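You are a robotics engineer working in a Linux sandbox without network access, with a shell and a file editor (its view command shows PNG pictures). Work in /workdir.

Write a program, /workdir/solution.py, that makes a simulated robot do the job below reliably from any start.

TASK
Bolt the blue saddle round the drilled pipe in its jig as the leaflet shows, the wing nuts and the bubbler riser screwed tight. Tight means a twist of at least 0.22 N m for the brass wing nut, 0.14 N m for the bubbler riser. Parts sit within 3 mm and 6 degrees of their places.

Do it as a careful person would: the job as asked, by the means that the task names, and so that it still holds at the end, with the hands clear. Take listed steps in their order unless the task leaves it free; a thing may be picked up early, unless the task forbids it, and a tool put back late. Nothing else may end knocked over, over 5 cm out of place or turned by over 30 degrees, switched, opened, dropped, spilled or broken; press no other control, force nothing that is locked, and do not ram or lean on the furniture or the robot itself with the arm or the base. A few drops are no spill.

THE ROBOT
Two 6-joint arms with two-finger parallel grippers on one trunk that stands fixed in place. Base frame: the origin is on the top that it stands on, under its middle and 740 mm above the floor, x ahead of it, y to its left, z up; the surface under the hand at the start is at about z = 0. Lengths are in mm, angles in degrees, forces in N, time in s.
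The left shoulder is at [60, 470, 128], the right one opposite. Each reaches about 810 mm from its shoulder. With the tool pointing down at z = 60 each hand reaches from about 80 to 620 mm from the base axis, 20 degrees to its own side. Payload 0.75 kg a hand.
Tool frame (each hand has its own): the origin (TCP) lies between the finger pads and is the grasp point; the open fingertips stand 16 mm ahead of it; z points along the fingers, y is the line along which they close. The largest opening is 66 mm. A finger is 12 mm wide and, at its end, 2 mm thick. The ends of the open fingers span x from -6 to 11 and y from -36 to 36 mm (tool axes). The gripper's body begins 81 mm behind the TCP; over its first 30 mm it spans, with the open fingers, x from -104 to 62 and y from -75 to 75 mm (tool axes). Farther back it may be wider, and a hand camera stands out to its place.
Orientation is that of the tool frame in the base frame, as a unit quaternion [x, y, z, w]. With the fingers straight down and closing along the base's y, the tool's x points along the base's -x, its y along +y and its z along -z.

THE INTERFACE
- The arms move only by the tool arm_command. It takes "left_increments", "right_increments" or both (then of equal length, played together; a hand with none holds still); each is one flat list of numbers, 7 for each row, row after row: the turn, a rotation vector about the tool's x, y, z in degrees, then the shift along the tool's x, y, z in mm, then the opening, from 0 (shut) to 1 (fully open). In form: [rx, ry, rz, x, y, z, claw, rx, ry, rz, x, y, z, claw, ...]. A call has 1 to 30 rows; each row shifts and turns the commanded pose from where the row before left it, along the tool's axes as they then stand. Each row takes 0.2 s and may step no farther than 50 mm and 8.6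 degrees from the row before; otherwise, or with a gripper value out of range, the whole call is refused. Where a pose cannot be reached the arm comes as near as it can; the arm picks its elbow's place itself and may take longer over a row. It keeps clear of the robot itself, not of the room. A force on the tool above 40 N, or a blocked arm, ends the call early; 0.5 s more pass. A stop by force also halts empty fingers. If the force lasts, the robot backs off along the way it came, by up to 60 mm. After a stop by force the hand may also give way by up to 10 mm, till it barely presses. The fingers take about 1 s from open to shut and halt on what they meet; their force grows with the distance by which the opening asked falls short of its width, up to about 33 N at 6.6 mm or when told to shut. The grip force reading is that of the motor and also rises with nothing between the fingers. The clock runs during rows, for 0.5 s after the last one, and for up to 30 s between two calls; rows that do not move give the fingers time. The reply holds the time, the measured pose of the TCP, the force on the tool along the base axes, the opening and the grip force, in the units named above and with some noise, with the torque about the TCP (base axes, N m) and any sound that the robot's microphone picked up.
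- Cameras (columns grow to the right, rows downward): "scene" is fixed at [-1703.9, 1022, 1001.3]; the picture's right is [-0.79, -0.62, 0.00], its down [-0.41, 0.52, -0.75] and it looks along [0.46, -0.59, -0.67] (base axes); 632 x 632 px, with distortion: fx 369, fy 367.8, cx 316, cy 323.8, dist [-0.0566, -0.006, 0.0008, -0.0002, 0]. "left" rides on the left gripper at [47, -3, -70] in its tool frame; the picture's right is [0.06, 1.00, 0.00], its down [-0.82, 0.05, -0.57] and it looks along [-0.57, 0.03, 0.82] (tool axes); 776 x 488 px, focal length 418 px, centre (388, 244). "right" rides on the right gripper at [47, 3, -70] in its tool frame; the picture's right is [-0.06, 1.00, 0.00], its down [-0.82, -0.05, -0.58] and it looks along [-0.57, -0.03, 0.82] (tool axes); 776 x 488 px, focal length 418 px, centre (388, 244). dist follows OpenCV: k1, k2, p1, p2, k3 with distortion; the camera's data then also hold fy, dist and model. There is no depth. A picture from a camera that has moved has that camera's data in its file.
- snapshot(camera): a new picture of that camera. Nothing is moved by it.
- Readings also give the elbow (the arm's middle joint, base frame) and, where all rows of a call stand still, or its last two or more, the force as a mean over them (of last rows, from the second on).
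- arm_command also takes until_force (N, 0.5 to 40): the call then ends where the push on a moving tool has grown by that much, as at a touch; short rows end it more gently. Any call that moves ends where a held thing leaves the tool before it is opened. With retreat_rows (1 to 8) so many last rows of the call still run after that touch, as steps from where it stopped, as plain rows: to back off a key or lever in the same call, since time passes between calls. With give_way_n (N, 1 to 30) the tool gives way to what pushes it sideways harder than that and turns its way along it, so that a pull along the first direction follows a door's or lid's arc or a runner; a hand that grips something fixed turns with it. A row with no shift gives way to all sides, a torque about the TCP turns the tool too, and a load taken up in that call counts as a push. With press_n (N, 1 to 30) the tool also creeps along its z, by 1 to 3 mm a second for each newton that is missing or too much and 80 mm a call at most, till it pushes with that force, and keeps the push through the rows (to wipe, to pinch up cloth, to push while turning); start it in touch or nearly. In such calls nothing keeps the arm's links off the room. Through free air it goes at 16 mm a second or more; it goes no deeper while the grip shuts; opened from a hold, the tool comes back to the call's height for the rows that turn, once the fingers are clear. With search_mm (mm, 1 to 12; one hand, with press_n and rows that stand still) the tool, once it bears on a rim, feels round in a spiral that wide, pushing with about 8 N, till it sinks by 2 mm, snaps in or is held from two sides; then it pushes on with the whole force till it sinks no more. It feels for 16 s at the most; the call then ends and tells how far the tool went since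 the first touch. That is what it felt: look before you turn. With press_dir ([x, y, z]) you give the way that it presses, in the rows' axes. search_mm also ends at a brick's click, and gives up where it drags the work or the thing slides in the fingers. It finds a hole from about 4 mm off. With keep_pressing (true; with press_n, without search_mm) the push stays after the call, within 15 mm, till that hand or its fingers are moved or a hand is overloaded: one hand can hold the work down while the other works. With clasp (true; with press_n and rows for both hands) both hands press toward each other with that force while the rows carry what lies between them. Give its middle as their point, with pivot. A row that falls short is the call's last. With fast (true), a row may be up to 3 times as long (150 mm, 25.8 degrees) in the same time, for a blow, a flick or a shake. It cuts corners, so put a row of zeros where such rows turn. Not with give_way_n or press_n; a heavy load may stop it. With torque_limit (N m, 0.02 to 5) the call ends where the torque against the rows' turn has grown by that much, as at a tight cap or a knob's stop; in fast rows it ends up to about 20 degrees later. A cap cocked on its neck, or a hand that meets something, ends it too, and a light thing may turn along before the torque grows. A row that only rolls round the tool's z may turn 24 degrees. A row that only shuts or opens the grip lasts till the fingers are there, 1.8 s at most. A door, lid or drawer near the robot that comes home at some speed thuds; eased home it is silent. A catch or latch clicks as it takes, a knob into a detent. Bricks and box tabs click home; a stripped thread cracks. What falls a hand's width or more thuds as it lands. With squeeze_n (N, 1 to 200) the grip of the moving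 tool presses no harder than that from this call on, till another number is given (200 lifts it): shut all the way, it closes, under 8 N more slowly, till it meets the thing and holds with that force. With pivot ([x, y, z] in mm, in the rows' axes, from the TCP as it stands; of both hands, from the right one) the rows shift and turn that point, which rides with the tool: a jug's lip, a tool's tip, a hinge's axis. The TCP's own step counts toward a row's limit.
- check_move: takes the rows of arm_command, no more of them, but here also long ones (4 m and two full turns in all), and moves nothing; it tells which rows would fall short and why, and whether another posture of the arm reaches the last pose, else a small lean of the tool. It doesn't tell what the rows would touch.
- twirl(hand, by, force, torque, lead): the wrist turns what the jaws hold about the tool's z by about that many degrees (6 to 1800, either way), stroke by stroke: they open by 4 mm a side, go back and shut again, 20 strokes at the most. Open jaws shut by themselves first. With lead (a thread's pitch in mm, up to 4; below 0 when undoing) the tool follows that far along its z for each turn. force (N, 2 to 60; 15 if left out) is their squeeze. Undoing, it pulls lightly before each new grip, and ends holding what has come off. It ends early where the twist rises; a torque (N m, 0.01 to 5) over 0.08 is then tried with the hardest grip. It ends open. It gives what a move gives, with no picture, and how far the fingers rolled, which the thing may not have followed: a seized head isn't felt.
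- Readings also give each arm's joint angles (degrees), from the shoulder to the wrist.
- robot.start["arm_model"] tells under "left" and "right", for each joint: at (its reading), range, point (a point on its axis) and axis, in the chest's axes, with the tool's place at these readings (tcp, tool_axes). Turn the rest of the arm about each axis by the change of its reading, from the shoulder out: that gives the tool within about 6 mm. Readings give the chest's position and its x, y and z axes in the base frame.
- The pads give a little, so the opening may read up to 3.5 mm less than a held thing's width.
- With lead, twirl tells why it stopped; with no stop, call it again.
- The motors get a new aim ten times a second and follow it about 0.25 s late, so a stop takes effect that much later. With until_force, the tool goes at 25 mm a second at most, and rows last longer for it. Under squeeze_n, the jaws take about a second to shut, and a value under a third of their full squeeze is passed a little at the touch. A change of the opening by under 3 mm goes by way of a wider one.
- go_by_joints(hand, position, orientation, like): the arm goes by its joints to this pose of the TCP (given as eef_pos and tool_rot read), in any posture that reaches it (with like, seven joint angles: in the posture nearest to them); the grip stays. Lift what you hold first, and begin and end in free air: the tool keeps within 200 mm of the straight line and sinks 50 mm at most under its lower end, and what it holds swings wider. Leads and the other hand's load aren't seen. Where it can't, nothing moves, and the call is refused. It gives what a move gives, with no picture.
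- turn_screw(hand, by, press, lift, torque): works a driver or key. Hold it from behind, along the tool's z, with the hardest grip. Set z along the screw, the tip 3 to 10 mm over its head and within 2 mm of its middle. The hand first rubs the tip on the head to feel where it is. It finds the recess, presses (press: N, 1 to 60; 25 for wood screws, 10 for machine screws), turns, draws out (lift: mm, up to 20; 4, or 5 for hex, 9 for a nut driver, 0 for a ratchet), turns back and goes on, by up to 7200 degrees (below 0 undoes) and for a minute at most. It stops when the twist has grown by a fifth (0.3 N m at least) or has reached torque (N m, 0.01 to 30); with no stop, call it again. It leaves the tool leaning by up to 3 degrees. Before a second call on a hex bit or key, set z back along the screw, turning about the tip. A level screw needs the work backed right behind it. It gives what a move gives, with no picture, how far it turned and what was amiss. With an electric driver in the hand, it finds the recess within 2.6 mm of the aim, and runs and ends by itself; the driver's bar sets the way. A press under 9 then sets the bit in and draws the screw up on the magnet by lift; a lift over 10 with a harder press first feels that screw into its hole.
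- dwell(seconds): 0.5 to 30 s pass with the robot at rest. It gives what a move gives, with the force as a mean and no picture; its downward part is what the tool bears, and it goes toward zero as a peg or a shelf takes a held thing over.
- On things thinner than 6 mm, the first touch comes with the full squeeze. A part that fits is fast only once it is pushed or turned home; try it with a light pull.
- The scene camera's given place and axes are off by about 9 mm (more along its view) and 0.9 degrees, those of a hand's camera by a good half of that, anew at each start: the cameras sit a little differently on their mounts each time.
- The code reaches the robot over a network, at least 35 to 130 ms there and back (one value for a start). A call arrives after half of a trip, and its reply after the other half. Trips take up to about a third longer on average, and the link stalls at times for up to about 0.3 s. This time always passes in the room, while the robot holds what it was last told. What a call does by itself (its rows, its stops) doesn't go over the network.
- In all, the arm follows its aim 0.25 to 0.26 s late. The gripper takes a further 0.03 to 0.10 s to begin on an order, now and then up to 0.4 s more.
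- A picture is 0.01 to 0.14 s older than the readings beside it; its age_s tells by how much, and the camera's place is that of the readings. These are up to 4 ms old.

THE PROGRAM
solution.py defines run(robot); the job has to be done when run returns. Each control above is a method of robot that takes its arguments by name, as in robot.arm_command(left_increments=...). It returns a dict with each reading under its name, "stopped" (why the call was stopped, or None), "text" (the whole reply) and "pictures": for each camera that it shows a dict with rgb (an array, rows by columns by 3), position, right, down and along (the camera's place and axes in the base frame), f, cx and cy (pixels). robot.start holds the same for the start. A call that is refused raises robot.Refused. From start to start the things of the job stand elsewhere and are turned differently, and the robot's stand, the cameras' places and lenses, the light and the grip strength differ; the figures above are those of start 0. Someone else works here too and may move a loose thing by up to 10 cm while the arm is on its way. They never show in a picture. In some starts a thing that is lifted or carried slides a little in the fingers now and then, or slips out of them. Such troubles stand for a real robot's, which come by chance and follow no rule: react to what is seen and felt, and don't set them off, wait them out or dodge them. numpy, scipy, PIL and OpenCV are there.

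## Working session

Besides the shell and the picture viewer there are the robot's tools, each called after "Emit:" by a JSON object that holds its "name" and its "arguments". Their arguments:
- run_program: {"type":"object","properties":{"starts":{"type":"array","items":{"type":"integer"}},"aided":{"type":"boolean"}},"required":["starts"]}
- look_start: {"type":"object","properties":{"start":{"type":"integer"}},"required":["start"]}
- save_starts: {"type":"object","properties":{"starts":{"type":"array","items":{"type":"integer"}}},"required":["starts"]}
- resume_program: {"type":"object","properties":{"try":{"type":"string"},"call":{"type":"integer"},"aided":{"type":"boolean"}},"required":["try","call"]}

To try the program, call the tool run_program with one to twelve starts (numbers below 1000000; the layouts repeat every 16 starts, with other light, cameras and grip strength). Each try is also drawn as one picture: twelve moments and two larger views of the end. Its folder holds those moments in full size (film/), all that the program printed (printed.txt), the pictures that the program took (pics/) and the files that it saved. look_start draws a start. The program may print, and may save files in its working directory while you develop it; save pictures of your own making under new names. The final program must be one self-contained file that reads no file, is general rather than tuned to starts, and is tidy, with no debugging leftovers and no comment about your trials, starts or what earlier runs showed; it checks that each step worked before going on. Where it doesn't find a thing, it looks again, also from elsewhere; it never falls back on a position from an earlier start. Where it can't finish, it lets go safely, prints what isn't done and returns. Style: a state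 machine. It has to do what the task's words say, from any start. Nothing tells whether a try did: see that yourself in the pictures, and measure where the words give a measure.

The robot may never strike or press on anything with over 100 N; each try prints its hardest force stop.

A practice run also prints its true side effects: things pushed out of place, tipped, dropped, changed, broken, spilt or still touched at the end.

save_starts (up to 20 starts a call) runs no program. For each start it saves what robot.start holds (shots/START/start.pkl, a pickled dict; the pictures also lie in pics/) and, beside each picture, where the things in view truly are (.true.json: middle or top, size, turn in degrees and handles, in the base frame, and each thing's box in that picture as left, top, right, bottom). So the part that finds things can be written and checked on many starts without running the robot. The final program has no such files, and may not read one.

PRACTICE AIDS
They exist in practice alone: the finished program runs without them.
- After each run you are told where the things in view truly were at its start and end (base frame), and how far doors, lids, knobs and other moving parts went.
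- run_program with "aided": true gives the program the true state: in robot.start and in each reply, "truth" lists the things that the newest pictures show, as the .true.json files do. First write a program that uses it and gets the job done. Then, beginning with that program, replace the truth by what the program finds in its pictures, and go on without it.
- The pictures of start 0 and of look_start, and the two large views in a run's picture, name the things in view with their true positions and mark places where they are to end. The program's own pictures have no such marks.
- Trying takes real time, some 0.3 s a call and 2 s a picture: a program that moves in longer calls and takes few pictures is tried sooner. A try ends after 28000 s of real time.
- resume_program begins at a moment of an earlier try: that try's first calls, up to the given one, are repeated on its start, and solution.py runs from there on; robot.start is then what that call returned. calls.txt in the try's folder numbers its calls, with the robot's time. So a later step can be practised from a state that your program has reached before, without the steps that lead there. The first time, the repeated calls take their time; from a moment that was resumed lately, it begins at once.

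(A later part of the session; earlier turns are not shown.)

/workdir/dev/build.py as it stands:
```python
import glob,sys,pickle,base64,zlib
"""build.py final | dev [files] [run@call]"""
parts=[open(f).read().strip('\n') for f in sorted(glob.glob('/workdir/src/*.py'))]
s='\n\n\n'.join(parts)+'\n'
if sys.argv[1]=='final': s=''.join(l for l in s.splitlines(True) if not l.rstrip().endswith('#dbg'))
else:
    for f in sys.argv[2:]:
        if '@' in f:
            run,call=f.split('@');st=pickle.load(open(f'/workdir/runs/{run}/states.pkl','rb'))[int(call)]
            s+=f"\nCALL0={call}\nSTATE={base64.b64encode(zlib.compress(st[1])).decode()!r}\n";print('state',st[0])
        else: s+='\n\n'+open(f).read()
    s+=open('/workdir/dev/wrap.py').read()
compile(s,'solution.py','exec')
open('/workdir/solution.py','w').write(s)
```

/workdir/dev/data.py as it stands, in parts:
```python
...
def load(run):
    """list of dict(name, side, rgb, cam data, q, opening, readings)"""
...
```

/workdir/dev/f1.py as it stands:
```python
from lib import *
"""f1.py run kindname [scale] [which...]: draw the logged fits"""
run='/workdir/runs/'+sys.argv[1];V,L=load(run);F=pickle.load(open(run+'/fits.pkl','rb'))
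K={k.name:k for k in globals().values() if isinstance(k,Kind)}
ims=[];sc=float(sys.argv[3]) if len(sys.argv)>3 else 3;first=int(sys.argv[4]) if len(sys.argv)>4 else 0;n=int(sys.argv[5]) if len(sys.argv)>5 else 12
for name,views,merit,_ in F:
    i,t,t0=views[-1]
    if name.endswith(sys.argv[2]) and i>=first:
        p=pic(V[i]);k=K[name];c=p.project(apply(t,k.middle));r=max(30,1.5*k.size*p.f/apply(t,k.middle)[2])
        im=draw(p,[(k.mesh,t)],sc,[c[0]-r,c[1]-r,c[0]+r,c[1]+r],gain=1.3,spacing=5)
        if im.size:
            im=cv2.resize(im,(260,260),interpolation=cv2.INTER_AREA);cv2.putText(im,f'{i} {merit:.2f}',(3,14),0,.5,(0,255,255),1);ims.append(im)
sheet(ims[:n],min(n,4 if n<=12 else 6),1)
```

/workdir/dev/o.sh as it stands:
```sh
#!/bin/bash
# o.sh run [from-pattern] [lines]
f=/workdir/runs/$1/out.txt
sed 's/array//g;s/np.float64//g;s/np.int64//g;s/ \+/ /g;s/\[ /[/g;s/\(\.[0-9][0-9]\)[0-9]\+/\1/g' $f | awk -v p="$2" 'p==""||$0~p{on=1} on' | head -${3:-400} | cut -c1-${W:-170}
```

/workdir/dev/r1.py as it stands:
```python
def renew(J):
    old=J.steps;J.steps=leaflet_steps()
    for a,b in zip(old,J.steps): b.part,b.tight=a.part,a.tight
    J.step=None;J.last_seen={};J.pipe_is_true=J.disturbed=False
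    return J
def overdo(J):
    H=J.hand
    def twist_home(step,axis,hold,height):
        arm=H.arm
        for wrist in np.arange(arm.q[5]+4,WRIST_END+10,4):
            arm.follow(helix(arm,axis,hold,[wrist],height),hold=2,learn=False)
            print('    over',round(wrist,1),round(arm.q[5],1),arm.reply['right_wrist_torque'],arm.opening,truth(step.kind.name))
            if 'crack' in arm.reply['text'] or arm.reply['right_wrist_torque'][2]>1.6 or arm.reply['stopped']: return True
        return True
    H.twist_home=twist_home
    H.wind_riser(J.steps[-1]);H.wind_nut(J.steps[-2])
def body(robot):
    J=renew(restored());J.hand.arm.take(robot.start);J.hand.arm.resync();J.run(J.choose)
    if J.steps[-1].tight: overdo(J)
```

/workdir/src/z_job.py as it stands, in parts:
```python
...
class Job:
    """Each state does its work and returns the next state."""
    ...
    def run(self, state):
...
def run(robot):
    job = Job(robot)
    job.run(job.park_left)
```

```bash
cd /workdir; W=200 dev/o.sh 021_start3 "" 90 | grep -v "^>> choose"
```

```text
== choose wing nut @ call 290 shot 0
>> fetch wing nut 387.7
 grip wing nut 1.2 (([0., 0., 6.]), ([2.5, 0. , 13. ]), ((0), (0), (0)))
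 pick 16 0.74 0.77 [-0.1 0.55 0.32 0.43 -0.53 0.29]
 pick 2 0.75 0.75 [0.06 -0.08 0.03 0.25 -0.42 -0.05]
 settled [-0.46 0.75 -0.2 -0.13 0.5 0.29]
 shut 13.4 26.0 [-1.39 0.41 -0.85 -0.31 0.92 0.31]
 load 0.58 13.4 [-0.4 -0.08 -0.26 0.5 -0.29 0.05]
>> fit wing nut 399.2
 load 0.65 13.4 [0.22 0.04 0.19 -0.37 0.96 -0.15]
 seated bolt 0.54 0.54 [0.29 -0.22 -0.01 0.24 0.44 -0.02] [40.54 -0.28 34.98 -0.39 0.56 -0.35] [([341.0, -190.0, 51.0], -30.0, 0, [35.0, 66.0]), ([205.0, -259.0, 5.0], 146.0, 96, [-6.0, 17.0])]
 load 0.61 13.4 [0.31 0.21 -0.03 -0.64 1.62 0.09]
 gate 10 (0, 0) [0. -0.] jig 0.75 [-0.16 0.01 11.24 -0.07 0.27 0.12]
 at [-0.81 -0.25 7.2 -0.43 0.78 0.11] [-1.3, -1.1, 1.5]
 regrip 13.3 [0.34 -0.43 7.2 0.3 -0.08 -156.04] [([341.0, -191.0, 75.0], 24.0, 1, [64.0, 87.0])]
 drive True 3.5 160.0 [-0.09, 0.12, 0.08] [2.0, 1.9, 2.4] [-0.6 0.23 5.27] 13.4 [([341.0, -191.0, 74.0], 66.0, 2, [62.0, 86.0])]
>> check wing nut 434.1
 seated wing nut 0.27 0.39 [-0.07 0.25 -0.86 1.11 1.38 -1.58] [40.78 0.19 62.34 -0.64 2.02 -116.76] [([340.0, -190.0, 74.0], 70.0, 0, [63.0, 86.0]), ([326.0, -433.0, 12.0], -179.0, 0, [0.0, 23.0])]
 seated wing nut 0.66 0.78 [-0.77 0.24 -1.17 0.5 -0.19 5.07] [40.08 0.19 62.03 0.52 0.36 -110.12] [([340.0, -190.0, 74.0], 70.0, 0, [63.0, 86.0])]
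 seated bolt 0.0 0.0 [0. -0. -0. 0. -0. -0.] [-39.37 -0.14 35.01 0.17 -0.42 -4.16] [([340.0, -190.0, 51.0], -35.0, 0, [35.0, 66.0]), ([205.0, -259.0, 5.0], 146.0, 96, [-6.0, 17.0])]
 seated saddle outlet 0.58 0.58 [0.32 1.28 -0.15 0.18 -6.21 0.05] [1.38 0.57 48.93 3.49 -3.48 -89.75] [([299.0, -190.0, 72.0], -90.0, 3, [47.0, 97.0])]
== choose wing nut @ call 326 shot 8
>> fetch wing nut 441.9
 grip wing nut 1.2 (([0., 0., 6.]), ([2.5, 0. , 13. ]), ((0), (0), (0)))
 pick 16 0.72 0.74 [-0.37 -0.1 0.06 0.09 0.02 -0.24]
 pick 2 0.66 0.65 [-0.12 0.06 0.88 -0.04 -0.08 0.16]
 settled [0.14 0.38 0.41 -0.03 -0.08 0.04]
 shut 13.4 25.6 [-0.23 -0.09 -0.31 -0.03 0.26 0.04]
 load 0.63 13.4 [-0.49 0.07 -0.03 0.11 -1.53 0.04]
>> fit wing nut 454.6
 ! 47 stopped in row 8 (right hand): the held thing left the tool; the commanded pose is now the measured one ["right joints allow a turn about the tool's z of: [210.0, -130.0]", 'stopped in row 8 (ri
TROUBLE the wing nut is not in the hand
>> recover wing nut 457.1
== choose wing nut @ call 339 shot 11
>> fetch wing nut 460.9
>> find wing nut 460.9
 found wing nut [(([332.37, -423.48, -0.13, -0.16, -0.01, 2.75]), (0.77))]
>> fetch wing nut 469.4
 grip wing nut 1.2 (([0., 0., 6.]), ([2.5, 0. , 13. ]), ((0), (0), (0)))
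 pick 16 0.74 0.76 [0.24 0.16 0.25 0.2 0.09 0.17]
 pick 2 0.68 0.66 [-0.15 -0.01 0.71 0.12 -0.03 -0.02]
 settled [0.23 0.53 0.64 0.09 0.35 -0.23]
 shut 13.5 25.6 [1.53 0.84 0.44 0.09 0.35 -0.23]
 load 0.65 13.5 [-0.15 0.01 0.05 0.44 1.14 0.29]
>> fit wing nut 480.1
 load 0.73 13.5 [0.13 0.09 -0.03 -0.29 0.21 -0.09]
 seated bolt 0.18 0.18 [-0.25 -0.25 0.03 0.26 -0.72 -1.24] [-39.63 -0.39 35.04 0.43 -1.14 -5.4 ] []
 load 0.65 13.5 [0.01 -0.01 0.07 -0.08 0.31 -0.01]
 gate 10 (0, 0) [0. -0.] jig 0.81 [0.32 -0.01 11.59 0.03 -0.13 0.1 ]
 at [-0.09 -0.78 7.47 -0.56 0.17 0.08] [-0.6, -0.9, 0.7]
 regrip 2.2 [-0.31 0.92 7.24 -0.18 0.39 -145.77] [([259.0, -190.0, 66.0], 35.0, 2, [53.0, 78.0])]
 drive True 3.5 160.1 [0.04, -0.01, 0.02] [3.5, 2.7, 1.6] [0.89 2.14 5.87] 2.2 [([262.0, -191.0, 67.0], 79.0, 9, [52.0, 81.0])]
>> check wing nut 512.0
 seated wing nut 0.21 0.32 [-1.37 -0.5 1.29 1.04 0.59 -1.8 ] [-40.98 -0.69 64.49 0.22 1.37 -107.69] [([340.0, -190.0, 74.0], 70.0, 0, [63.0, 86.0]), ([261.0, -194.0, 66.0], 79.0, 4, [53.0, 78.0])]
 seated wing nut 0.21 0.27 [-0.87 -1.48 -1.3 0.13 0.97 1.84] [-40.51 -1.68 61.9 -0.78 0.81 -104.05] [([340.0, -190.0, 74.0], 70.0, 0, [63.0, 86.0]), ([261.0, -194.0, 66.0], 79.0, 4, [53.0, 78.0])]
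TROUBLE the wing nut is not in its place
>> recover wing nut 520.9
== choose wing nut @ call 378 shot 22
>> review wing nut 525.2
== choose wing nut @ call 378 shot 22
>> fetch wing nut 525.2
>> find wing nut 525.2
 found wing nut []
 found wing nut []
 found wing nut []
TROUBLE no wing nut is to be seen
>> recover wing nut 573.2
== choose wing nut @ call 412 shot 38
>> review wing nut 581.0
== choose wing nut @ call 412 shot 38
>> fetch wing nut 581.0
>> find wing nut 581.0
 found wing nut []
 found wing nut []
TROUBLE no wing nut is to be seen
>> recover wing nut 614.1
== choose wing nut @ call 440 shot 51
>> review wing nut 621.9
== choose wing nut @ call 440 shot 51
>> fetch wing nut 621.9
>> find wing nut 621.9
```

View /workdir/runs/021_start3/film.png

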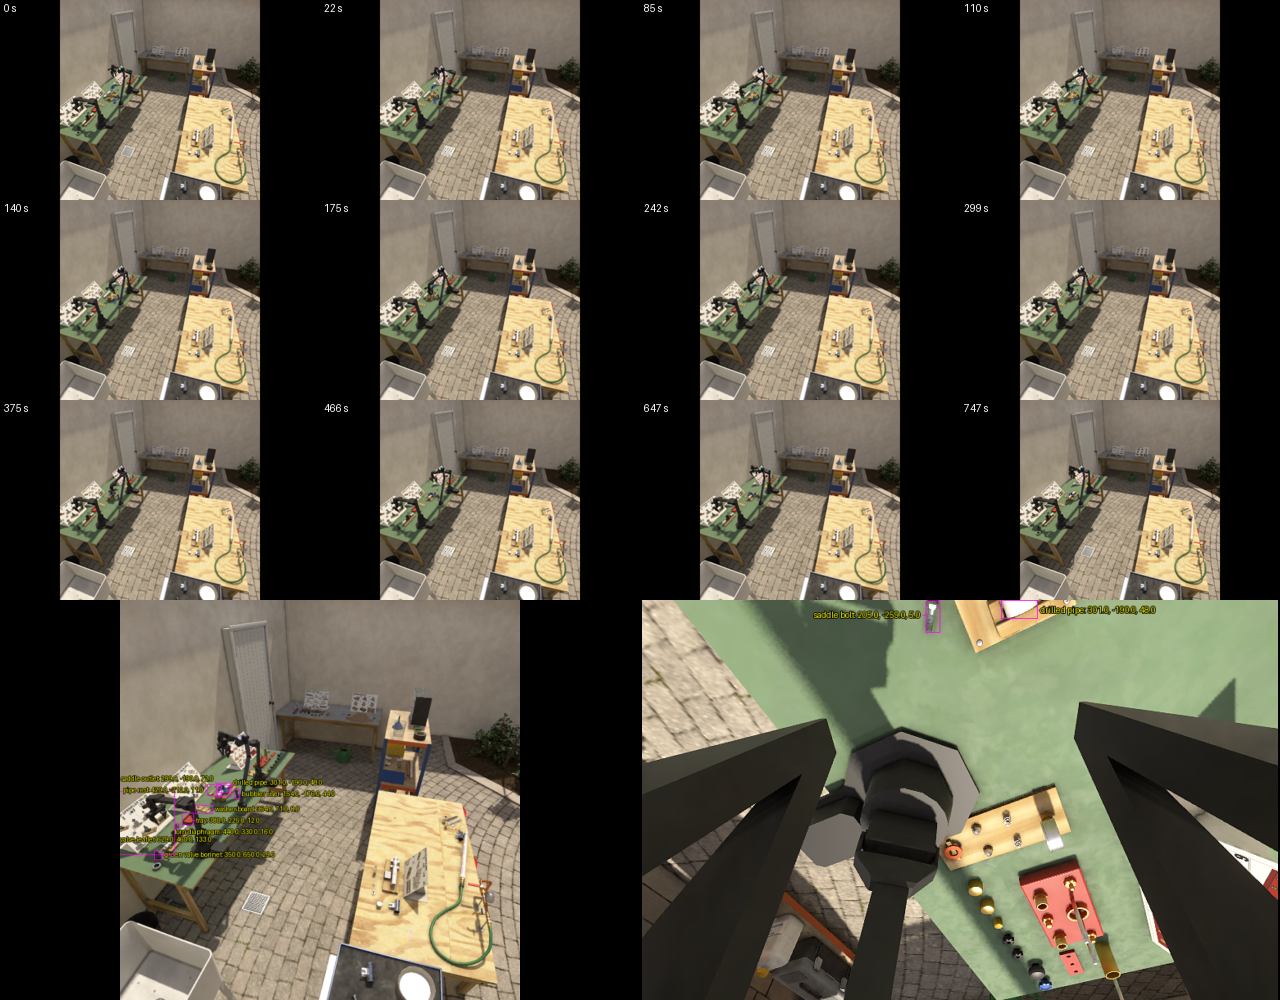

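```bash
cd /workdir && python3 - <<'E'
import pickle
import numpy as np
np.set_printoptions(suppress=True,linewidth=150,precision=2)
L=pickle.load(open('runs/021_start3/log.pkl','rb'))
for i in range(43,51):
    n,kw,r=L[i]
    print(i,n,len(kw.get('right_increments',[]))//7,{k:v for k,v in kw.items() if k=='fast'},r.get('time_s'),r.get('right_eef_pos'),r.get('right_opening'),r.get('right_finger_force'),r.get('stopped'),[(o['centre'],o['yaw'],o['tilt']) for o in r.get('truth') or [] if 'nut' in o['name']])
print(np.array(L[47][1]['right_increments']).reshape(-1,7)[:9])
print(L[47][2]['text'][-300:])
print([ (o['name'],o['centre'],o['tilt']) for o in L[0][2].get('truth') or []])
E
head -5 runs/021_start3/calls.txt; sed -n '286,294p' runs/021_start3/calls.txt | cut -c1-150;  grep -n "slid\|left the tool" runs/0*/calls.txt | head
```

```text
43 arm_command 2 {} 451.9 [328.9, -434.6, 21.0] 26.7 0.1 None [([326.0, -433.0, 12.0], -179.0, 0)]
44 arm_command 2 {} 453.4 [328.5, -435.1, 20.3] 13.4 25.6 None [([326.0, -432.0, 12.0], -179.0, 0)]
45 arm_command 3 {} 454.6 [330.1, -436.2, 49.5] 13.4 25.3 None [([327.0, -433.0, 41.0], -179.0, 0)]
46 snapshot 0 {} None None None None None [([327.0, -433.0, 41.0], -179.0, 0)]
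47 arm_command 16 {'fast': True} 457.1 [339.1, -375.1, 139.3] 0.0 20.8 stopped in row 8 (right hand): the held thing left the tool; the commanded pose is now the measured one [([328.0, -432.0, 12.0], -179.0, 0)]
48 arm_command 1 {} 458.4 [338.6, -375.5, 138.9] 5.9 0.1 None [([328.0, -432.0, 12.0], -179.0, 0)]
49 arm_command 5 {} 460.1 [336.6, -376.7, 194.0] 5.9 0.0 None [([328.0, -432.0, 12.0], -179.0, 0)]
50 go_by_joints 0 {} 460.9 [336.7, -377.0, 194.5] 5.9 0.1 None [([328.0, -432.0, 12.0], -179.0, 0)]
[[  0.29   0.08   0.42  -0.1   -2.9  -29.8    0.  ]
 [  0.22  -0.01   0.44   0.3   -2.8  -29.9    0.  ]
 [  0.16   0.     0.45   0.3   -2.8  -29.9    0.  ]
 [ -0.02   0.48 -19.93  -4.2   23.     2.2    0.  ]
 [  0.7   -0.65 -19.3  -11.1   18.1   -1.9    0.  ]
 [  0.2   -0.36 -19.14 -14.9   17.2   -2.     0.  ]
 [  0.56  -0.33 -19.19 -19.3   12.2   -1.9    0.  ]
 [  0.35  -0.23 -19.14 -22.3    8.    -1.9    0.  ]
 [  0.66  -0.03 -19.2  -23.7    1.2   -1.8    0.  ]]
ght_elbow: [71.2, -464.5, 432.2]
right joints allow a turn about the tool's z of: [210.0, -130.0]
chest position: [-0.2, 0.1, 128.0]
chest axes: [[1.0, 0.0, 0.0], [0.0, 1.0, 0.0], [0.0, 0.0, 1.0]]
stopped in row 8 (right hand): the held thing left the tool; the commanded pose is now the measured one
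[('lower saddle half', [301.0, -190.0, 36.0], 0), ('drilled pipe', [301.0, -190.0, 48.0], 2), ('orange grommet', [301.0, -190.0, 67.0], 3), ('saddle outlet', [301.0, -190.0, 72.0], 1), ('saddle washer', [264.0, -192.0, 56.0], 1), ('saddle bolt', [205.0, -259.0, 5.0], 96), ('bubbler riser', [154.0, -176.0, 44.0], 0), ('pipe rest', [429.0, -212.0, 11.0], 0), ('torn diaphragm', [440.0, 330.0, 16.0], 0), ('green valve bonnet', [350.0, 650.0, 29.0], 0), ('valve leaflet', [629.0, 460.0, 133.0], 0), ('washer board', [364.0, 71.0, 8.0], 0), ('tray', [380.0, 225.0, 12.0], 0), ('saddle leaflet', [595.0, -53.0, 133.0], 0), ('test gauge', [245.0, -600.0, 44.0], 0), ('pump parts board', [160.0, -600.0, 10.0], 0)]
1 0.9 s go_by_joints
2 1.8 s arm_command
3 3.8 s arm_command
4 4.0 s snapshot
5 5.7 s arm_command
286 383.7 s arm_command
287 385.2 s arm_command
288 386.6 s arm_command
289 386.8 s snapshot
290 387.7 s go_by_joints
291 391.6 s arm_command
292 391.7 s snapshot
293 393.1 s arm_command
294 393.2 s snapshot
```

```bash
cd /workdir && python3 dev/f1.py 021_start3 nut 3 2 12
```

```text
(no output)
```

View /workdir/v/a.png

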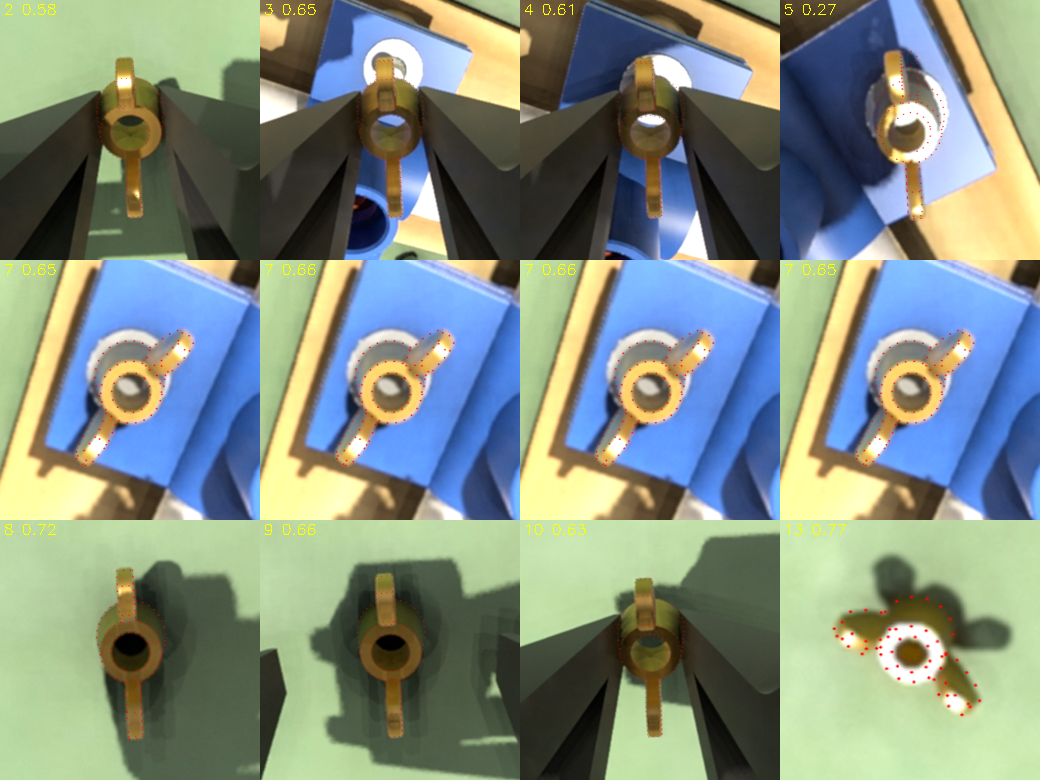

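```bash
cd /workdir && python3 - <<'E'
s=open('dev/r1.py').read()
s=s[s.index('def overdo'):s.index('def body')]+'''def body(robot):
    J=Job(robot);J.run(J.park_left)
    if J.steps[-1].tight: overdo(J)
'''
open('dev/r2.py','w').write(s)
E
python3 dev/build.py dev dev/r2.py
```

```text
(no output)
```

Emit:
{"name": "run_program", "arguments": {"starts": [8], "aided": true}}

```text
start 8: the program ran to its end; ended at 964 s after 614 calls; force stops 0; side effects: st riser is still touched; picture: runs/022_start8/film.png
truly, at the start (base frame, mm): lower saddle half middle [368.0, 3.0, 10.0], turned -77.0 degrees; drilled pipe middle [441.0, -170.0, 25.0], turned -72.0 degrees; orange grommet middle [453.0, 95.0, 11.0], turned -142.0 degrees; saddle outlet middle [154.0, -336.0, 22.0], turned 80.0 degrees; saddle bolt middle [471.0, -3.0, 15.0], turned -53.0 degrees; saddle bolt middle [477.0, -312.0, 15.0], turned -81.0 degrees; brass wing nut middle [411.0, -462.0, 12.0], turned -25.0 degrees; bubbler riser middle [432.0, -385.0, 44.0], turned 23.0 degrees; washer board middle [199.0, 22.0, 8.0], turned -124.0 degrees; new diaphragm middle [270.0, 245.0, 16.0], turned -90.0 degrees; tray middle [380.0, 225.0, 12.0], turned -90.0 degrees; pipe rest middle [440.0, -170.0, 11.0], turned -72.0 degrees; saddle leaflet middle [622.0, -211.0, 133.0], turned -91.0 degrees; test gauge middle [245.0, -600.0, 44.0], turned -90.0 degrees
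truly, at the end (base frame, mm): lower saddle half middle [300.0, -191.0, 41.0], turned -89.0 degrees; drilled pipe middle [301.0, -190.0, 53.0], turned -89.0 degrees; orange grommet middle [304.0, -190.0, 72.0], turned 48.0 degrees; saddle outlet middle [304.0, -190.0, 76.0], turned 91.0 degrees; saddle bolt middle [262.0, -191.0, 60.0], turned -36.0 degrees; saddle washer middle [262.0, -191.0, 65.0], turned -166.0 degrees; brass wing nut middle [263.0, -191.0, 77.0], turned 149.0 degrees; bubbler riser middle [310.0, -189.0, 131.0], turned -150.0 degrees; pipe rest middle [440.0, -170.0, 11.0], turned -72.0 degrees; washer board middle [199.0, 22.0, 8.0], turned -124.0 degrees; valve leaflet middle [629.0, 460.0, 133.0], turned -90.0 degrees; torn diaphragm middle [440.0, 330.0, 16.0], turned -90.0 degrees; green valve bonnet middle [350.0, 650.0, 29.0], turned -90.0 degrees; saddle leaflet middle [622.0, -211.0, 133.0], turned -91.0 degrees; tray middle [380.0, 225.0, 12.0], turned -90.0 degrees; new diaphragm middle [270.0, 245.0, 16.0], turned -90.0 degrees
a turn about the tool's z of: [220.0, -120.0]", 'stopped in row 3 (right hand): the held thing left the tool; the commanded pose is now the measured one']
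    over -48.1 -48.1 [-0.03, -0.11, 0.06] 16.3 [([263.0, -192.0, 78.0], 148.0, 7, [65.0, 92.0]), ([343.0, -192.0, 70.0], 12.0, 7, [56.0, 84.0])]
 cpu 128
```

```bash
cd /workdir; ls; cat dev/o.sh; wc -l src/*; ls runs/022_start8
```

```text
dev
keep
pics
runs
shots
solution.py
src
start0
v
#!/bin/bash
# o.sh run [from-pattern] [lines]
f=/workdir/runs/$1/out.txt
sed 's/array//g;s/np.float64//g;s/np.int64//g;s/ \+/ /g;s/\[ /[/g;s/\(\.[0-9][0-9]\)[0-9]\+/\1/g' $f | awk -v p="$2" 'p==""||$0~p{on=1} on' | head -${3:-400} | cut -c1-${W:-170}
   121 src/a_geom.py
   100 src/b_mesh.py
   201 src/c_view.py
    26 src/d_kin.py
   221 src/e_arm.py
    81 src/f_models.py
   109 src/g_calib.py
   182 src/h_kinds.py
   200 src/i_find.py
   126 src/j_room.py
   398 src/k_hand.py
   249 src/z_job.py
  2014 total
calls.txt
film
film.png
fits.pkl
log.pkl
out.txt
pics
printed.txt
solution.py
states.pkl
```

View /workdir/runs/022_start8/film.png

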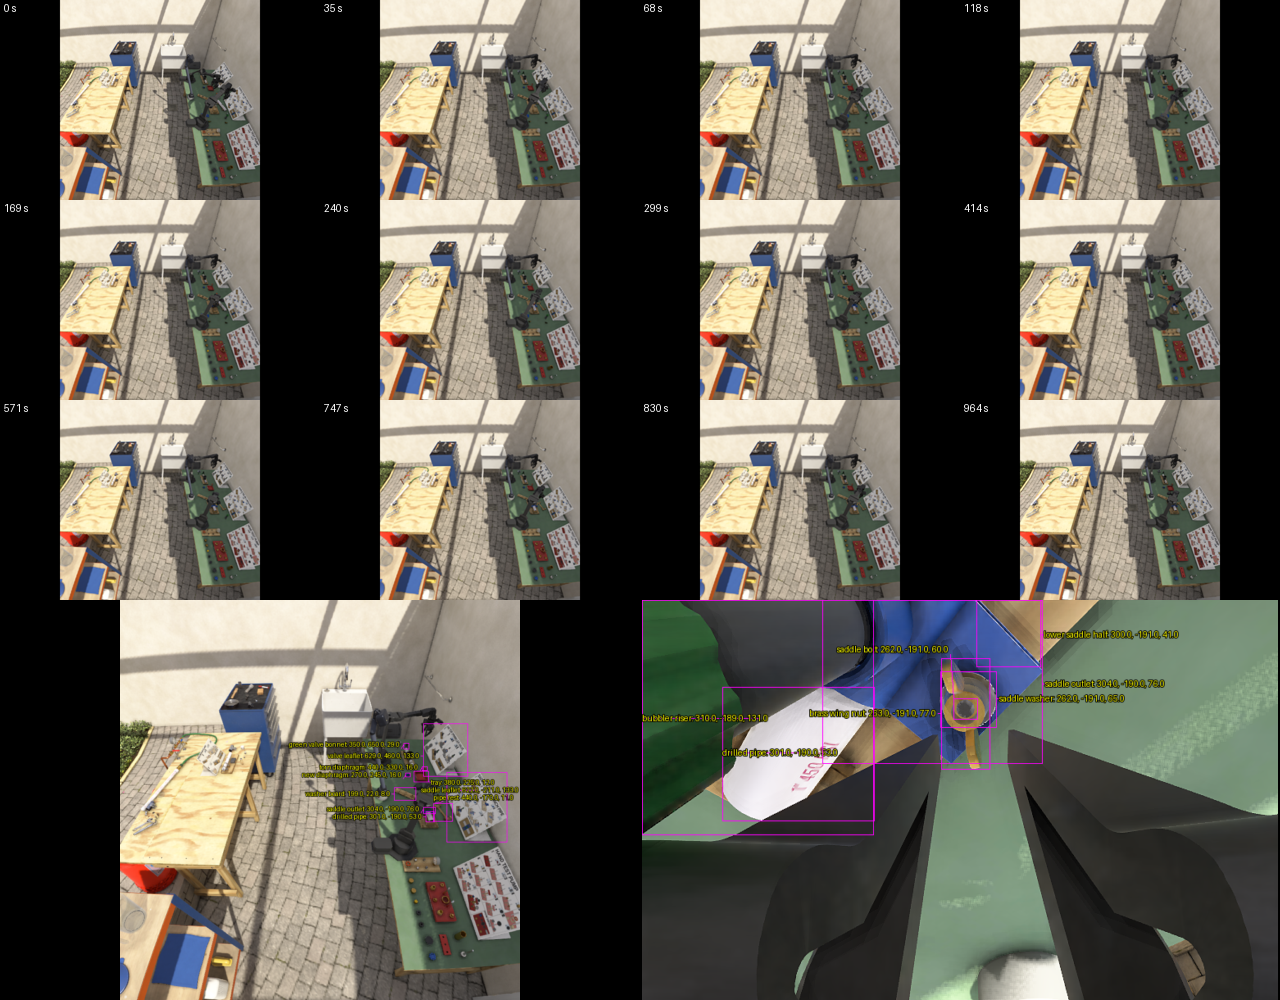

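```bash
cd /workdir; cat src/a_geom.py src/d_kin.py src/e_arm.py
```

```text
import heapq
from functools import cache, cached_property

import cv2
import numpy as np
from scipy.spatial import ConvexHull
from scipy.spatial.transform import Rotation


# ---------------------------------------------------------------- geometry (mm, degrees)

def turn(vector):
    return cv2.Rodrigues(np.radians(np.asarray(vector, float)))[0]


def turn_of(matrix):
    return Rotation.from_matrix(matrix[:3, :3]).as_rotvec(degrees=True)


def pose(x=0.0, y=0.0, z=0.0, rx=0.0, ry=0.0, rz=0.0):
    """A shift with a turn given as a rotation vector."""
    out = np.eye(4)
    out[:3, :3] = turn([rx, ry, rz])
    out[:3, 3] = x, y, z
    return out


def frame(position, axes):
    out = np.eye(4)
    out[:3, :3] = axes[:3, :3]
    out[:3, 3] = position
    return out


def inv(t):
    return frame(-t[:3, :3].T @ t[:3, 3], t[:3, :3].T)


def apply(t, points):
    return np.asarray(points, float) @ t[:3, :3].T + t[:3, 3]


def six(t):
    return np.r_[t[:3, 3], turn_of(t)]


def nudged(t, step):
    """t shifted and turned about its own origin, along the axes of its parent."""
    return frame(t[:3, 3] + step[:3], turn(step[3:6]) @ t[:3, :3])


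def gap(a, b):
    """The step with which nudged() takes b to a."""
    return np.r_[a[:3, 3] - b[:3, 3], turn_of(a[:3, :3] @ b[:3, :3].T)]


def yaw_of(t):
    return np.degrees(np.arctan2(t[1, 0] - t[0, 1], t[0, 0] + t[1, 1]))


def lean_of(t):
    return np.degrees(np.arccos(np.clip(t[2, 2], -1, 1)))


def wrap(angle, period=360.0):
    return (angle + period / 2) % period - period / 2


def norm(v):
    return np.linalg.norm(v, axis=-1)


def unit(v):
    return v / np.maximum(norm(v), 1e-9)[..., None]


def swing_to(a, b):
    """The least turn, as a rotation vector, that takes direction a to direction b."""
    axis = np.cross(a, b)
    return np.degrees(np.arctan2(norm(axis), np.dot(a, b))) * (unit(axis) if norm(axis) > 1e-9 else np.array([1.0, 0, 0]))


def grid(*axes):
    return np.stack(np.meshgrid(*axes, indexing="ij"), -1).reshape(-1, len(axes))


def about(span, step):
    """Evenly spaced numbers from -span to span."""
    return step * np.arange(-int(span / step), int(span / step) + 1)


def precision(*sigmas):
    return np.diag(1 / np.concatenate([np.atleast_1d(s) for s in sigmas]).astype(float) ** 2)


def slopes(function, x, step=1e-3):
    """A function's value and its Jacobian."""
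    value = function(x)
    return value, np.stack([(function(x + d) - value) / step for d in step * np.eye(len(x))], -1)


def angle_between(a, b):
    return np.degrees(np.arccos(np.clip((unit(a) * unit(b)).sum(-1), -1, 1)))


def steps_to(start, end, step):
    """Evenly spaced numbers after start, up to end."""
    return np.linspace(start, end, 2 + int(abs(end - start) / step))[1:]


def cheapest(options, *costs):
    """The option with the least sum of costs, and that sum. Later costs are worked out only where they can matter."""
    heap = [(0.0, i, 0) for i in range(len(options))]
    while heap:
        total, i, stage = heapq.heappop(heap)
        if stage == len(costs):
            return options[i], total
        total += costs[stage](options[i])
        if np.isfinite(total):
            heapq.heappush(heap, (total, i, stage + 1))
    return None, np.inf
# ---------------------------------------------------------------- the right arm's kinematics

SHOULDER = np.array([60.0, -470.0, 128.0])
UPPER_ARM, FOREARM, HAND = np.array([60.0, 0.0, 300.0]), 300.0, 200.0
JOINT_LOW = np.array([-175.0, -104.0, 2.0, -175.0, -105.0, -175.0])
JOINT_HIGH = np.array([175.0, 70.0, 178.0, 175.0, 126.0, 175.0])
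CAMERA_MOUNT = pose(47.3, 2.8, -69.95, -26.88, -28.45, 90.24)


def forward(q):
    return (pose(*SHOULDER, rz=q[0]) @ pose(ry=q[1]) @ pose(*UPPER_ARM, ry=q[2]) @ pose(z=FOREARM, rz=q[3])
            @ pose(ry=q[4]) @ pose(z=HAND, rz=q[5]))


def joints_for(tool):
    """Elbow-up joint angles for a tool pose; beyond its reach, those of the stretched arm."""
    wrist = tool[:3, 3] - HAND * tool[:3, 2] - SHOULDER
    upper, span = norm(UPPER_ARM), norm(wrist)
    swing = np.degrees(np.arctan2(wrist[1], wrist[0]))
    dip = np.degrees(np.arctan2(norm(wrist[:2]), wrist[2]))
    at_shoulder, at_wrist = (np.degrees(np.arccos(np.clip((a * a + span * span - b * b) / (2 * a * span), -1, 1)))
                             for a, b in ((upper, FOREARM), (FOREARM, upper)))
    lift = dip - at_shoulder - np.degrees(np.arctan2(UPPER_ARM[0], UPPER_ARM[2]))
    rest = (turn([0, 0, swing]) @ turn([0, dip + at_wrist, 0])).T @ tool[:3, :3]
    return np.r_[swing, lift, dip + at_wrist - lift, np.degrees(
        [np.arctan2(rest[1, 2], rest[0, 2]), np.arccos(np.clip(rest[2, 2], -1, 1)), np.arctan2(rest[2, 1], -rest[2, 0])])]
# ---------------------------------------------------------------- the arm

FULL_OPENING, FINGERTIP, PAD_X = 66.0, 16.0, 2.5
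DOWN = np.diag([-1.0, 1.0, -1.0, 1.0])


class Trouble(Exception):
    """A step did not work out."""


def finger_solids(opening):
    """Both fingers in the tool frame: the tapered blades first, then their knuckles."""
    blades, knuckles = [], []
    for side in (-1, 1):
        rings = []
        for z, back, front, inner, outer in ((-42.0, -22.6, 20.1, 5.9, 27.4), (15.95, -1.2, 8.9, -0.1, 1.3)):
            y0, y1 = sorted(side * (opening / 2 + y) for y in (inner, outer))
            rings.append([(back, y0, z), (front, y0, z), (front, y1, z), (back, y1, z)])
        blades.append(Solid(rings, lines={0: 0.0}))
        knuckles.append(block(-25, 25.5, side * (opening / 2 + 6), side * (opening / 2 + 45), -55, -42, trust=0))
    return blades + knuckles


@cache
def hand_solids(opening):
    """The fingers, their slides, the camera, the gripper's body and the wrist."""
    return finger_solids(opening) + [
        block(-25, 25.5, -opening / 2 - 45, opening / 2 + 45, -81, -55), block(35, 80, -24, 24, -110, -56),
        block(-35, 62, -75, 75, -130, -81), block(-104, 62, -32, 32, -160, -81), block(-45, 45, -45, 45, -250, -160)]


class Arm:
    """The right arm. Poses given to it and taken from it are true ones: the calibration is applied here.

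    The joints stick, so each is commanded past its goal by a lead that depends on the way it moves.
    """

    def __init__(self, robot):
        self.robot = robot
        self.offsets, self.mount, self.base = np.zeros(6), CAMERA_MOUNT, np.eye(4)
        camera = self.camera_as_read(robot.start["pictures"]["right"])
        self.bias = (camera @ inv(CAMERA_MOUNT))[:3, 3] - robot.start["right_eef_pos"]
        self.take(robot.start)
        self.command, self.claw = self.read, self.opening
        self.learned = np.zeros((2, 6))

    @staticmethod
    def camera_as_read(data):
        u, _, v = np.linalg.svd(np.array([data["right"], data["down"], data["along"]], float).T)
        return frame(data["position"], u @ v)

    def take(self, reply):
        self.reply = reply
        self.read = frame(self.bias + reply["right_eef_pos"], Rotation.from_quat(reply["right_tool_rot"]).as_matrix())
        self.opening = reply["right_opening"]

    @property
    def q(self):
        return joints_for(self.read) + self.offsets

    @property
    def tool(self):
        return self.base @ forward(self.q)

    def joints(self, tool):
        return joints_for(inv(self.base) @ tool)

    def look(self):
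        data = self.robot.snapshot(camera="right")["pictures"]["right"]
        self.read = self.camera_as_read(data) @ inv(CAMERA_MOUNT)
        return self.develop(data, self.opening)

    def develop(self, data, opening):
        picture = Picture(data)
        picture.q_read = joints_for(self.camera_as_read(data) @ inv(CAMERA_MOUNT))
        picture.opening = opening
        self.register(picture)
        return picture

    def register(self, picture, margin=4):
        """Give the picture its true pose and mark what the fingers cover."""
        picture.tool = self.base @ forward(picture.q_read + self.offsets)
        picture.camera = picture.tool @ self.mount
        picture.view = inv(picture.camera)
        mask = np.zeros(picture.blind.shape, np.uint8)
        for solid in finger_solids(picture.opening):
            corners = picture.project(apply(inv(self.mount), solid.rings.reshape(-1, 3)))
            cv2.fillConvexPoly(mask, cv2.convexHull(np.rint(corners).astype(np.int32)), 1)
        picture.set_blind(cv2.dilate(mask, cv2.getStructuringElement(cv2.MORPH_ELLIPSE, (2 * margin + 1,) * 2)) > 0)

    def lead(self, q, way):
        reach = (306 * np.sin(np.radians(q[1] + 11.3)) + FOREARM * np.sin(np.radians(q[1] + q[2]))) / 100
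        rising = np.array([0.2, 0.0, 0.2, 0.05, 0.05, 0.2]) + self.learned[1]
        falling = np.array([-0.2, min(-0.4, 0.6 - 0.45 * reach), -0.65, -0.05, -0.05, -0.2]) + self.learned[0]
        return np.where(way > 0, rising, falling)

    def path(self, start, goal, step, swing):
        """Evenly spaced poses up to goal; the roll goes the way that stays within the wrist's range."""
        tip = swing_to(start[:3, 2], goal[:3, 2])
        roll = yaw_of((turn(tip) @ start[:3, :3]).T @ goal[:3, :3])
        wrist = joints_for(goal)[5] - joints_for(start)[5]
        roll = wrist + wrap(roll - wrist)
        shift = goal[:3, 3] - start[:3, 3]
        count = max(1, int(np.ceil(max(norm(shift) / step, np.hypot(norm(tip), roll) / swing))))
        return [frame(start[:3, 3] + k * shift, turn(k * tip) @ start[:3, :3] @ turn([0, 0, k * roll]))
                for k in np.arange(1, count + 1) / count]

    def arc(self, start, goal, step, swing):
        """Poses up to goal with all joints turning evenly."""
        a, b = self.joints(start), self.joints(goal)
        count = 1 + int(max(1.2 * norm(goal[:3, 3] - start[:3, 3]) / step, norm((b - a) * [1, 1, 1, 1, 1, 0.4]) / swing))
        return [self.base @ forward(a + k * (b - a)) for k in np.arange(1, count + 1) / count]

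    def strain(self, tool):
        """How awkward a pose is for the arm; infinite if it cannot be held."""
        q = self.joints(tool)
        span = norm(tool[:3, 3] - HAND * tool[:3, 2] - SHOULDER)
        if span > 600 or q[4] < 12 or (q < JOINT_LOW + 4).any() or (q > JOINT_HIGH - 4).any():
            return np.inf
        return (max(span - 550, 0) / 25) ** 2 + (q[5] / 170) ** 4

    def send(self, commands, claw=None, hold=0, **options):
        """Play commanded poses, given as they would be read."""
        self.claw = self.claw if claw is None else claw
        grip = float(np.clip(self.claw / FULL_OPENING, 0, 1))
        longer = 3 if options.get("fast") else 1
        rows = []
        for command in commands:
            step = six(inv(self.command) @ command)
            pieces = int(max(norm(step[:3]) / 49.0, norm(step[3:]) / 8.4) / longer) + 1
            for k in range(pieces, 0, -1):
                step = six(inv(self.command) @ command) / k
                step = np.r_[step[:3].round(1), step[3:].round(2)]
                rows.append([*step[3:], *step[:3], grip])
                self.command = self.command @ pose(*step)
        rows += [[0.0] * 6 + [grip]] * hold
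        for first in range(0, len(rows), 30):
            self.take(self.robot.arm_command(
                right_increments=[float(v) for row in rows[first:first + 30] for v in row], **options))
            if self.reply["stopped"] or "out of reach" in self.reply["text"]:
                self.command = self.read
                return False
        return True

    def follow(self, poses, claw=None, hold=0, learn=True, slack=0.12, **options):
        """Go through true poses, leading each joint by its friction."""
        at, aim = self.q, joints_for(self.command) + self.offsets
        way, turned_at, commands = np.zeros(6), at, []
        for target in poses:
            q = self.joints(target)
            moving = np.abs(q - at) > slack
            turned_at = np.where(moving & (np.sign(q - at) != way), at, turned_at)
            way, at = np.where(moving, np.sign(q - at), way), np.where(moving, q, at)
            aim = np.where(moving, q + self.lead(q, way), aim)
            commands.append(forward(np.clip(aim - self.offsets, JOINT_LOW + 0.5, JOINT_HIGH - 0.5)))
        done = self.send(commands, claw, hold, **options)
        if done and learn:
            for j in np.flatnonzero(np.abs(at - turned_at) > 0.6):
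                miss = np.clip(at[j] - self.q[j], -0.6, 0.6)
                self.learned[:, j] += miss * np.where([way[j] < 0, way[j] > 0], 0.5, 0.15)
            self.learned = np.clip(self.learned, -1.2, 1.2)
        return done

    def move(self, *goals, step=40.0, swing=7.5, **how):
        poses, start = [], self.tool
        for goal in goals:
            poses += self.path(start, goal, step, swing)
            start = goal
        return self.follow(poses, **how)

    def levers(self, point):
        """Where a point of the tool is, and how it goes for each degree of the three big joints."""
        q = self.q
        return slopes(lambda big: apply(self.base @ forward(np.r_[big, q[3:]]), point), q[:3])

    def idle(self):
        """The command under which no joint is about to slip."""
        q = self.q
        return q + np.r_[(self.lead(q, 1) + self.lead(q, -1))[:3] / 2, 0, 0, 0]

    def creep(self, change, rows=2, **options):
        """Turn some joints by a little, while the others stay stuck where they are."""
        q, way = self.q, np.sign(change)
        aim = joints_for(self.command) + self.offsets
        edge = q + self.lead(q, way) - 0.08 * way
        aim = np.where(way, way * np.maximum(way * aim, way * edge) + change, self.idle())
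        step = gap(forward(aim - self.offsets), self.command)
        return self.send([nudged(self.command, step * np.sqrt(k / rows)) for k in range(1, rows + 1)], **options)

    def line_up(self, point, target, above, within, height=0.8, tries=16):
        """Creep until a point of the tool stands above a target, such that the shoulder alone can take it there."""
        for _ in range(tries):
            at, levers = self.levers(point)
            shear = np.eye(3)
            shear[:2, 2] = -levers[:2, 1] / levers[2, 1]
            miss, levers = shear @ (target - at) + [0, 0, above], shear @ levers
            if norm(miss[:2]) < within and abs(miss[2]) < height:
                return True
            change = np.zeros(6)
            change[[0, 2]] = np.linalg.solve(levers[:2, ::2], miss[:2])
            change[[0, 2]] *= np.abs(change[[0, 2]]) * norm(levers[:2, ::2].T) > 0.65 * within
            rise = miss[2] - levers[2] @ change[:3]
            change[1] = rise / levers[2, 1] * (abs(rise) > 0.7 * height)
            if not self.creep(np.sign(change) * np.clip(0.8 * np.abs(change), 0.05, 1.0)):
                break
        return False

    def sink(self, depth, point, **options):
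        """Lower a point of the tool by turning the shoulder alone."""
        return self.creep(np.eye(6)[1] * (0.08 - depth / self.levers(point)[1][2, 1]), 2 + int(abs(depth) / 2), **options)

    def resync(self):
        """Make the commanded pose known again after the robot has changed it. For free air only."""
        aim = forward(self.idle() - self.offsets)
        try:
            self.take(self.robot.go_by_joints(
                hand="right", position=(aim[:3, 3] - self.bias).tolist(),
                orientation=Rotation.from_matrix(aim[:3, :3]).as_quat().tolist(), like=self.reply["right_joint angles"]))
            self.command = aim
        except self.robot.Refused:
            self.command = self.read
```

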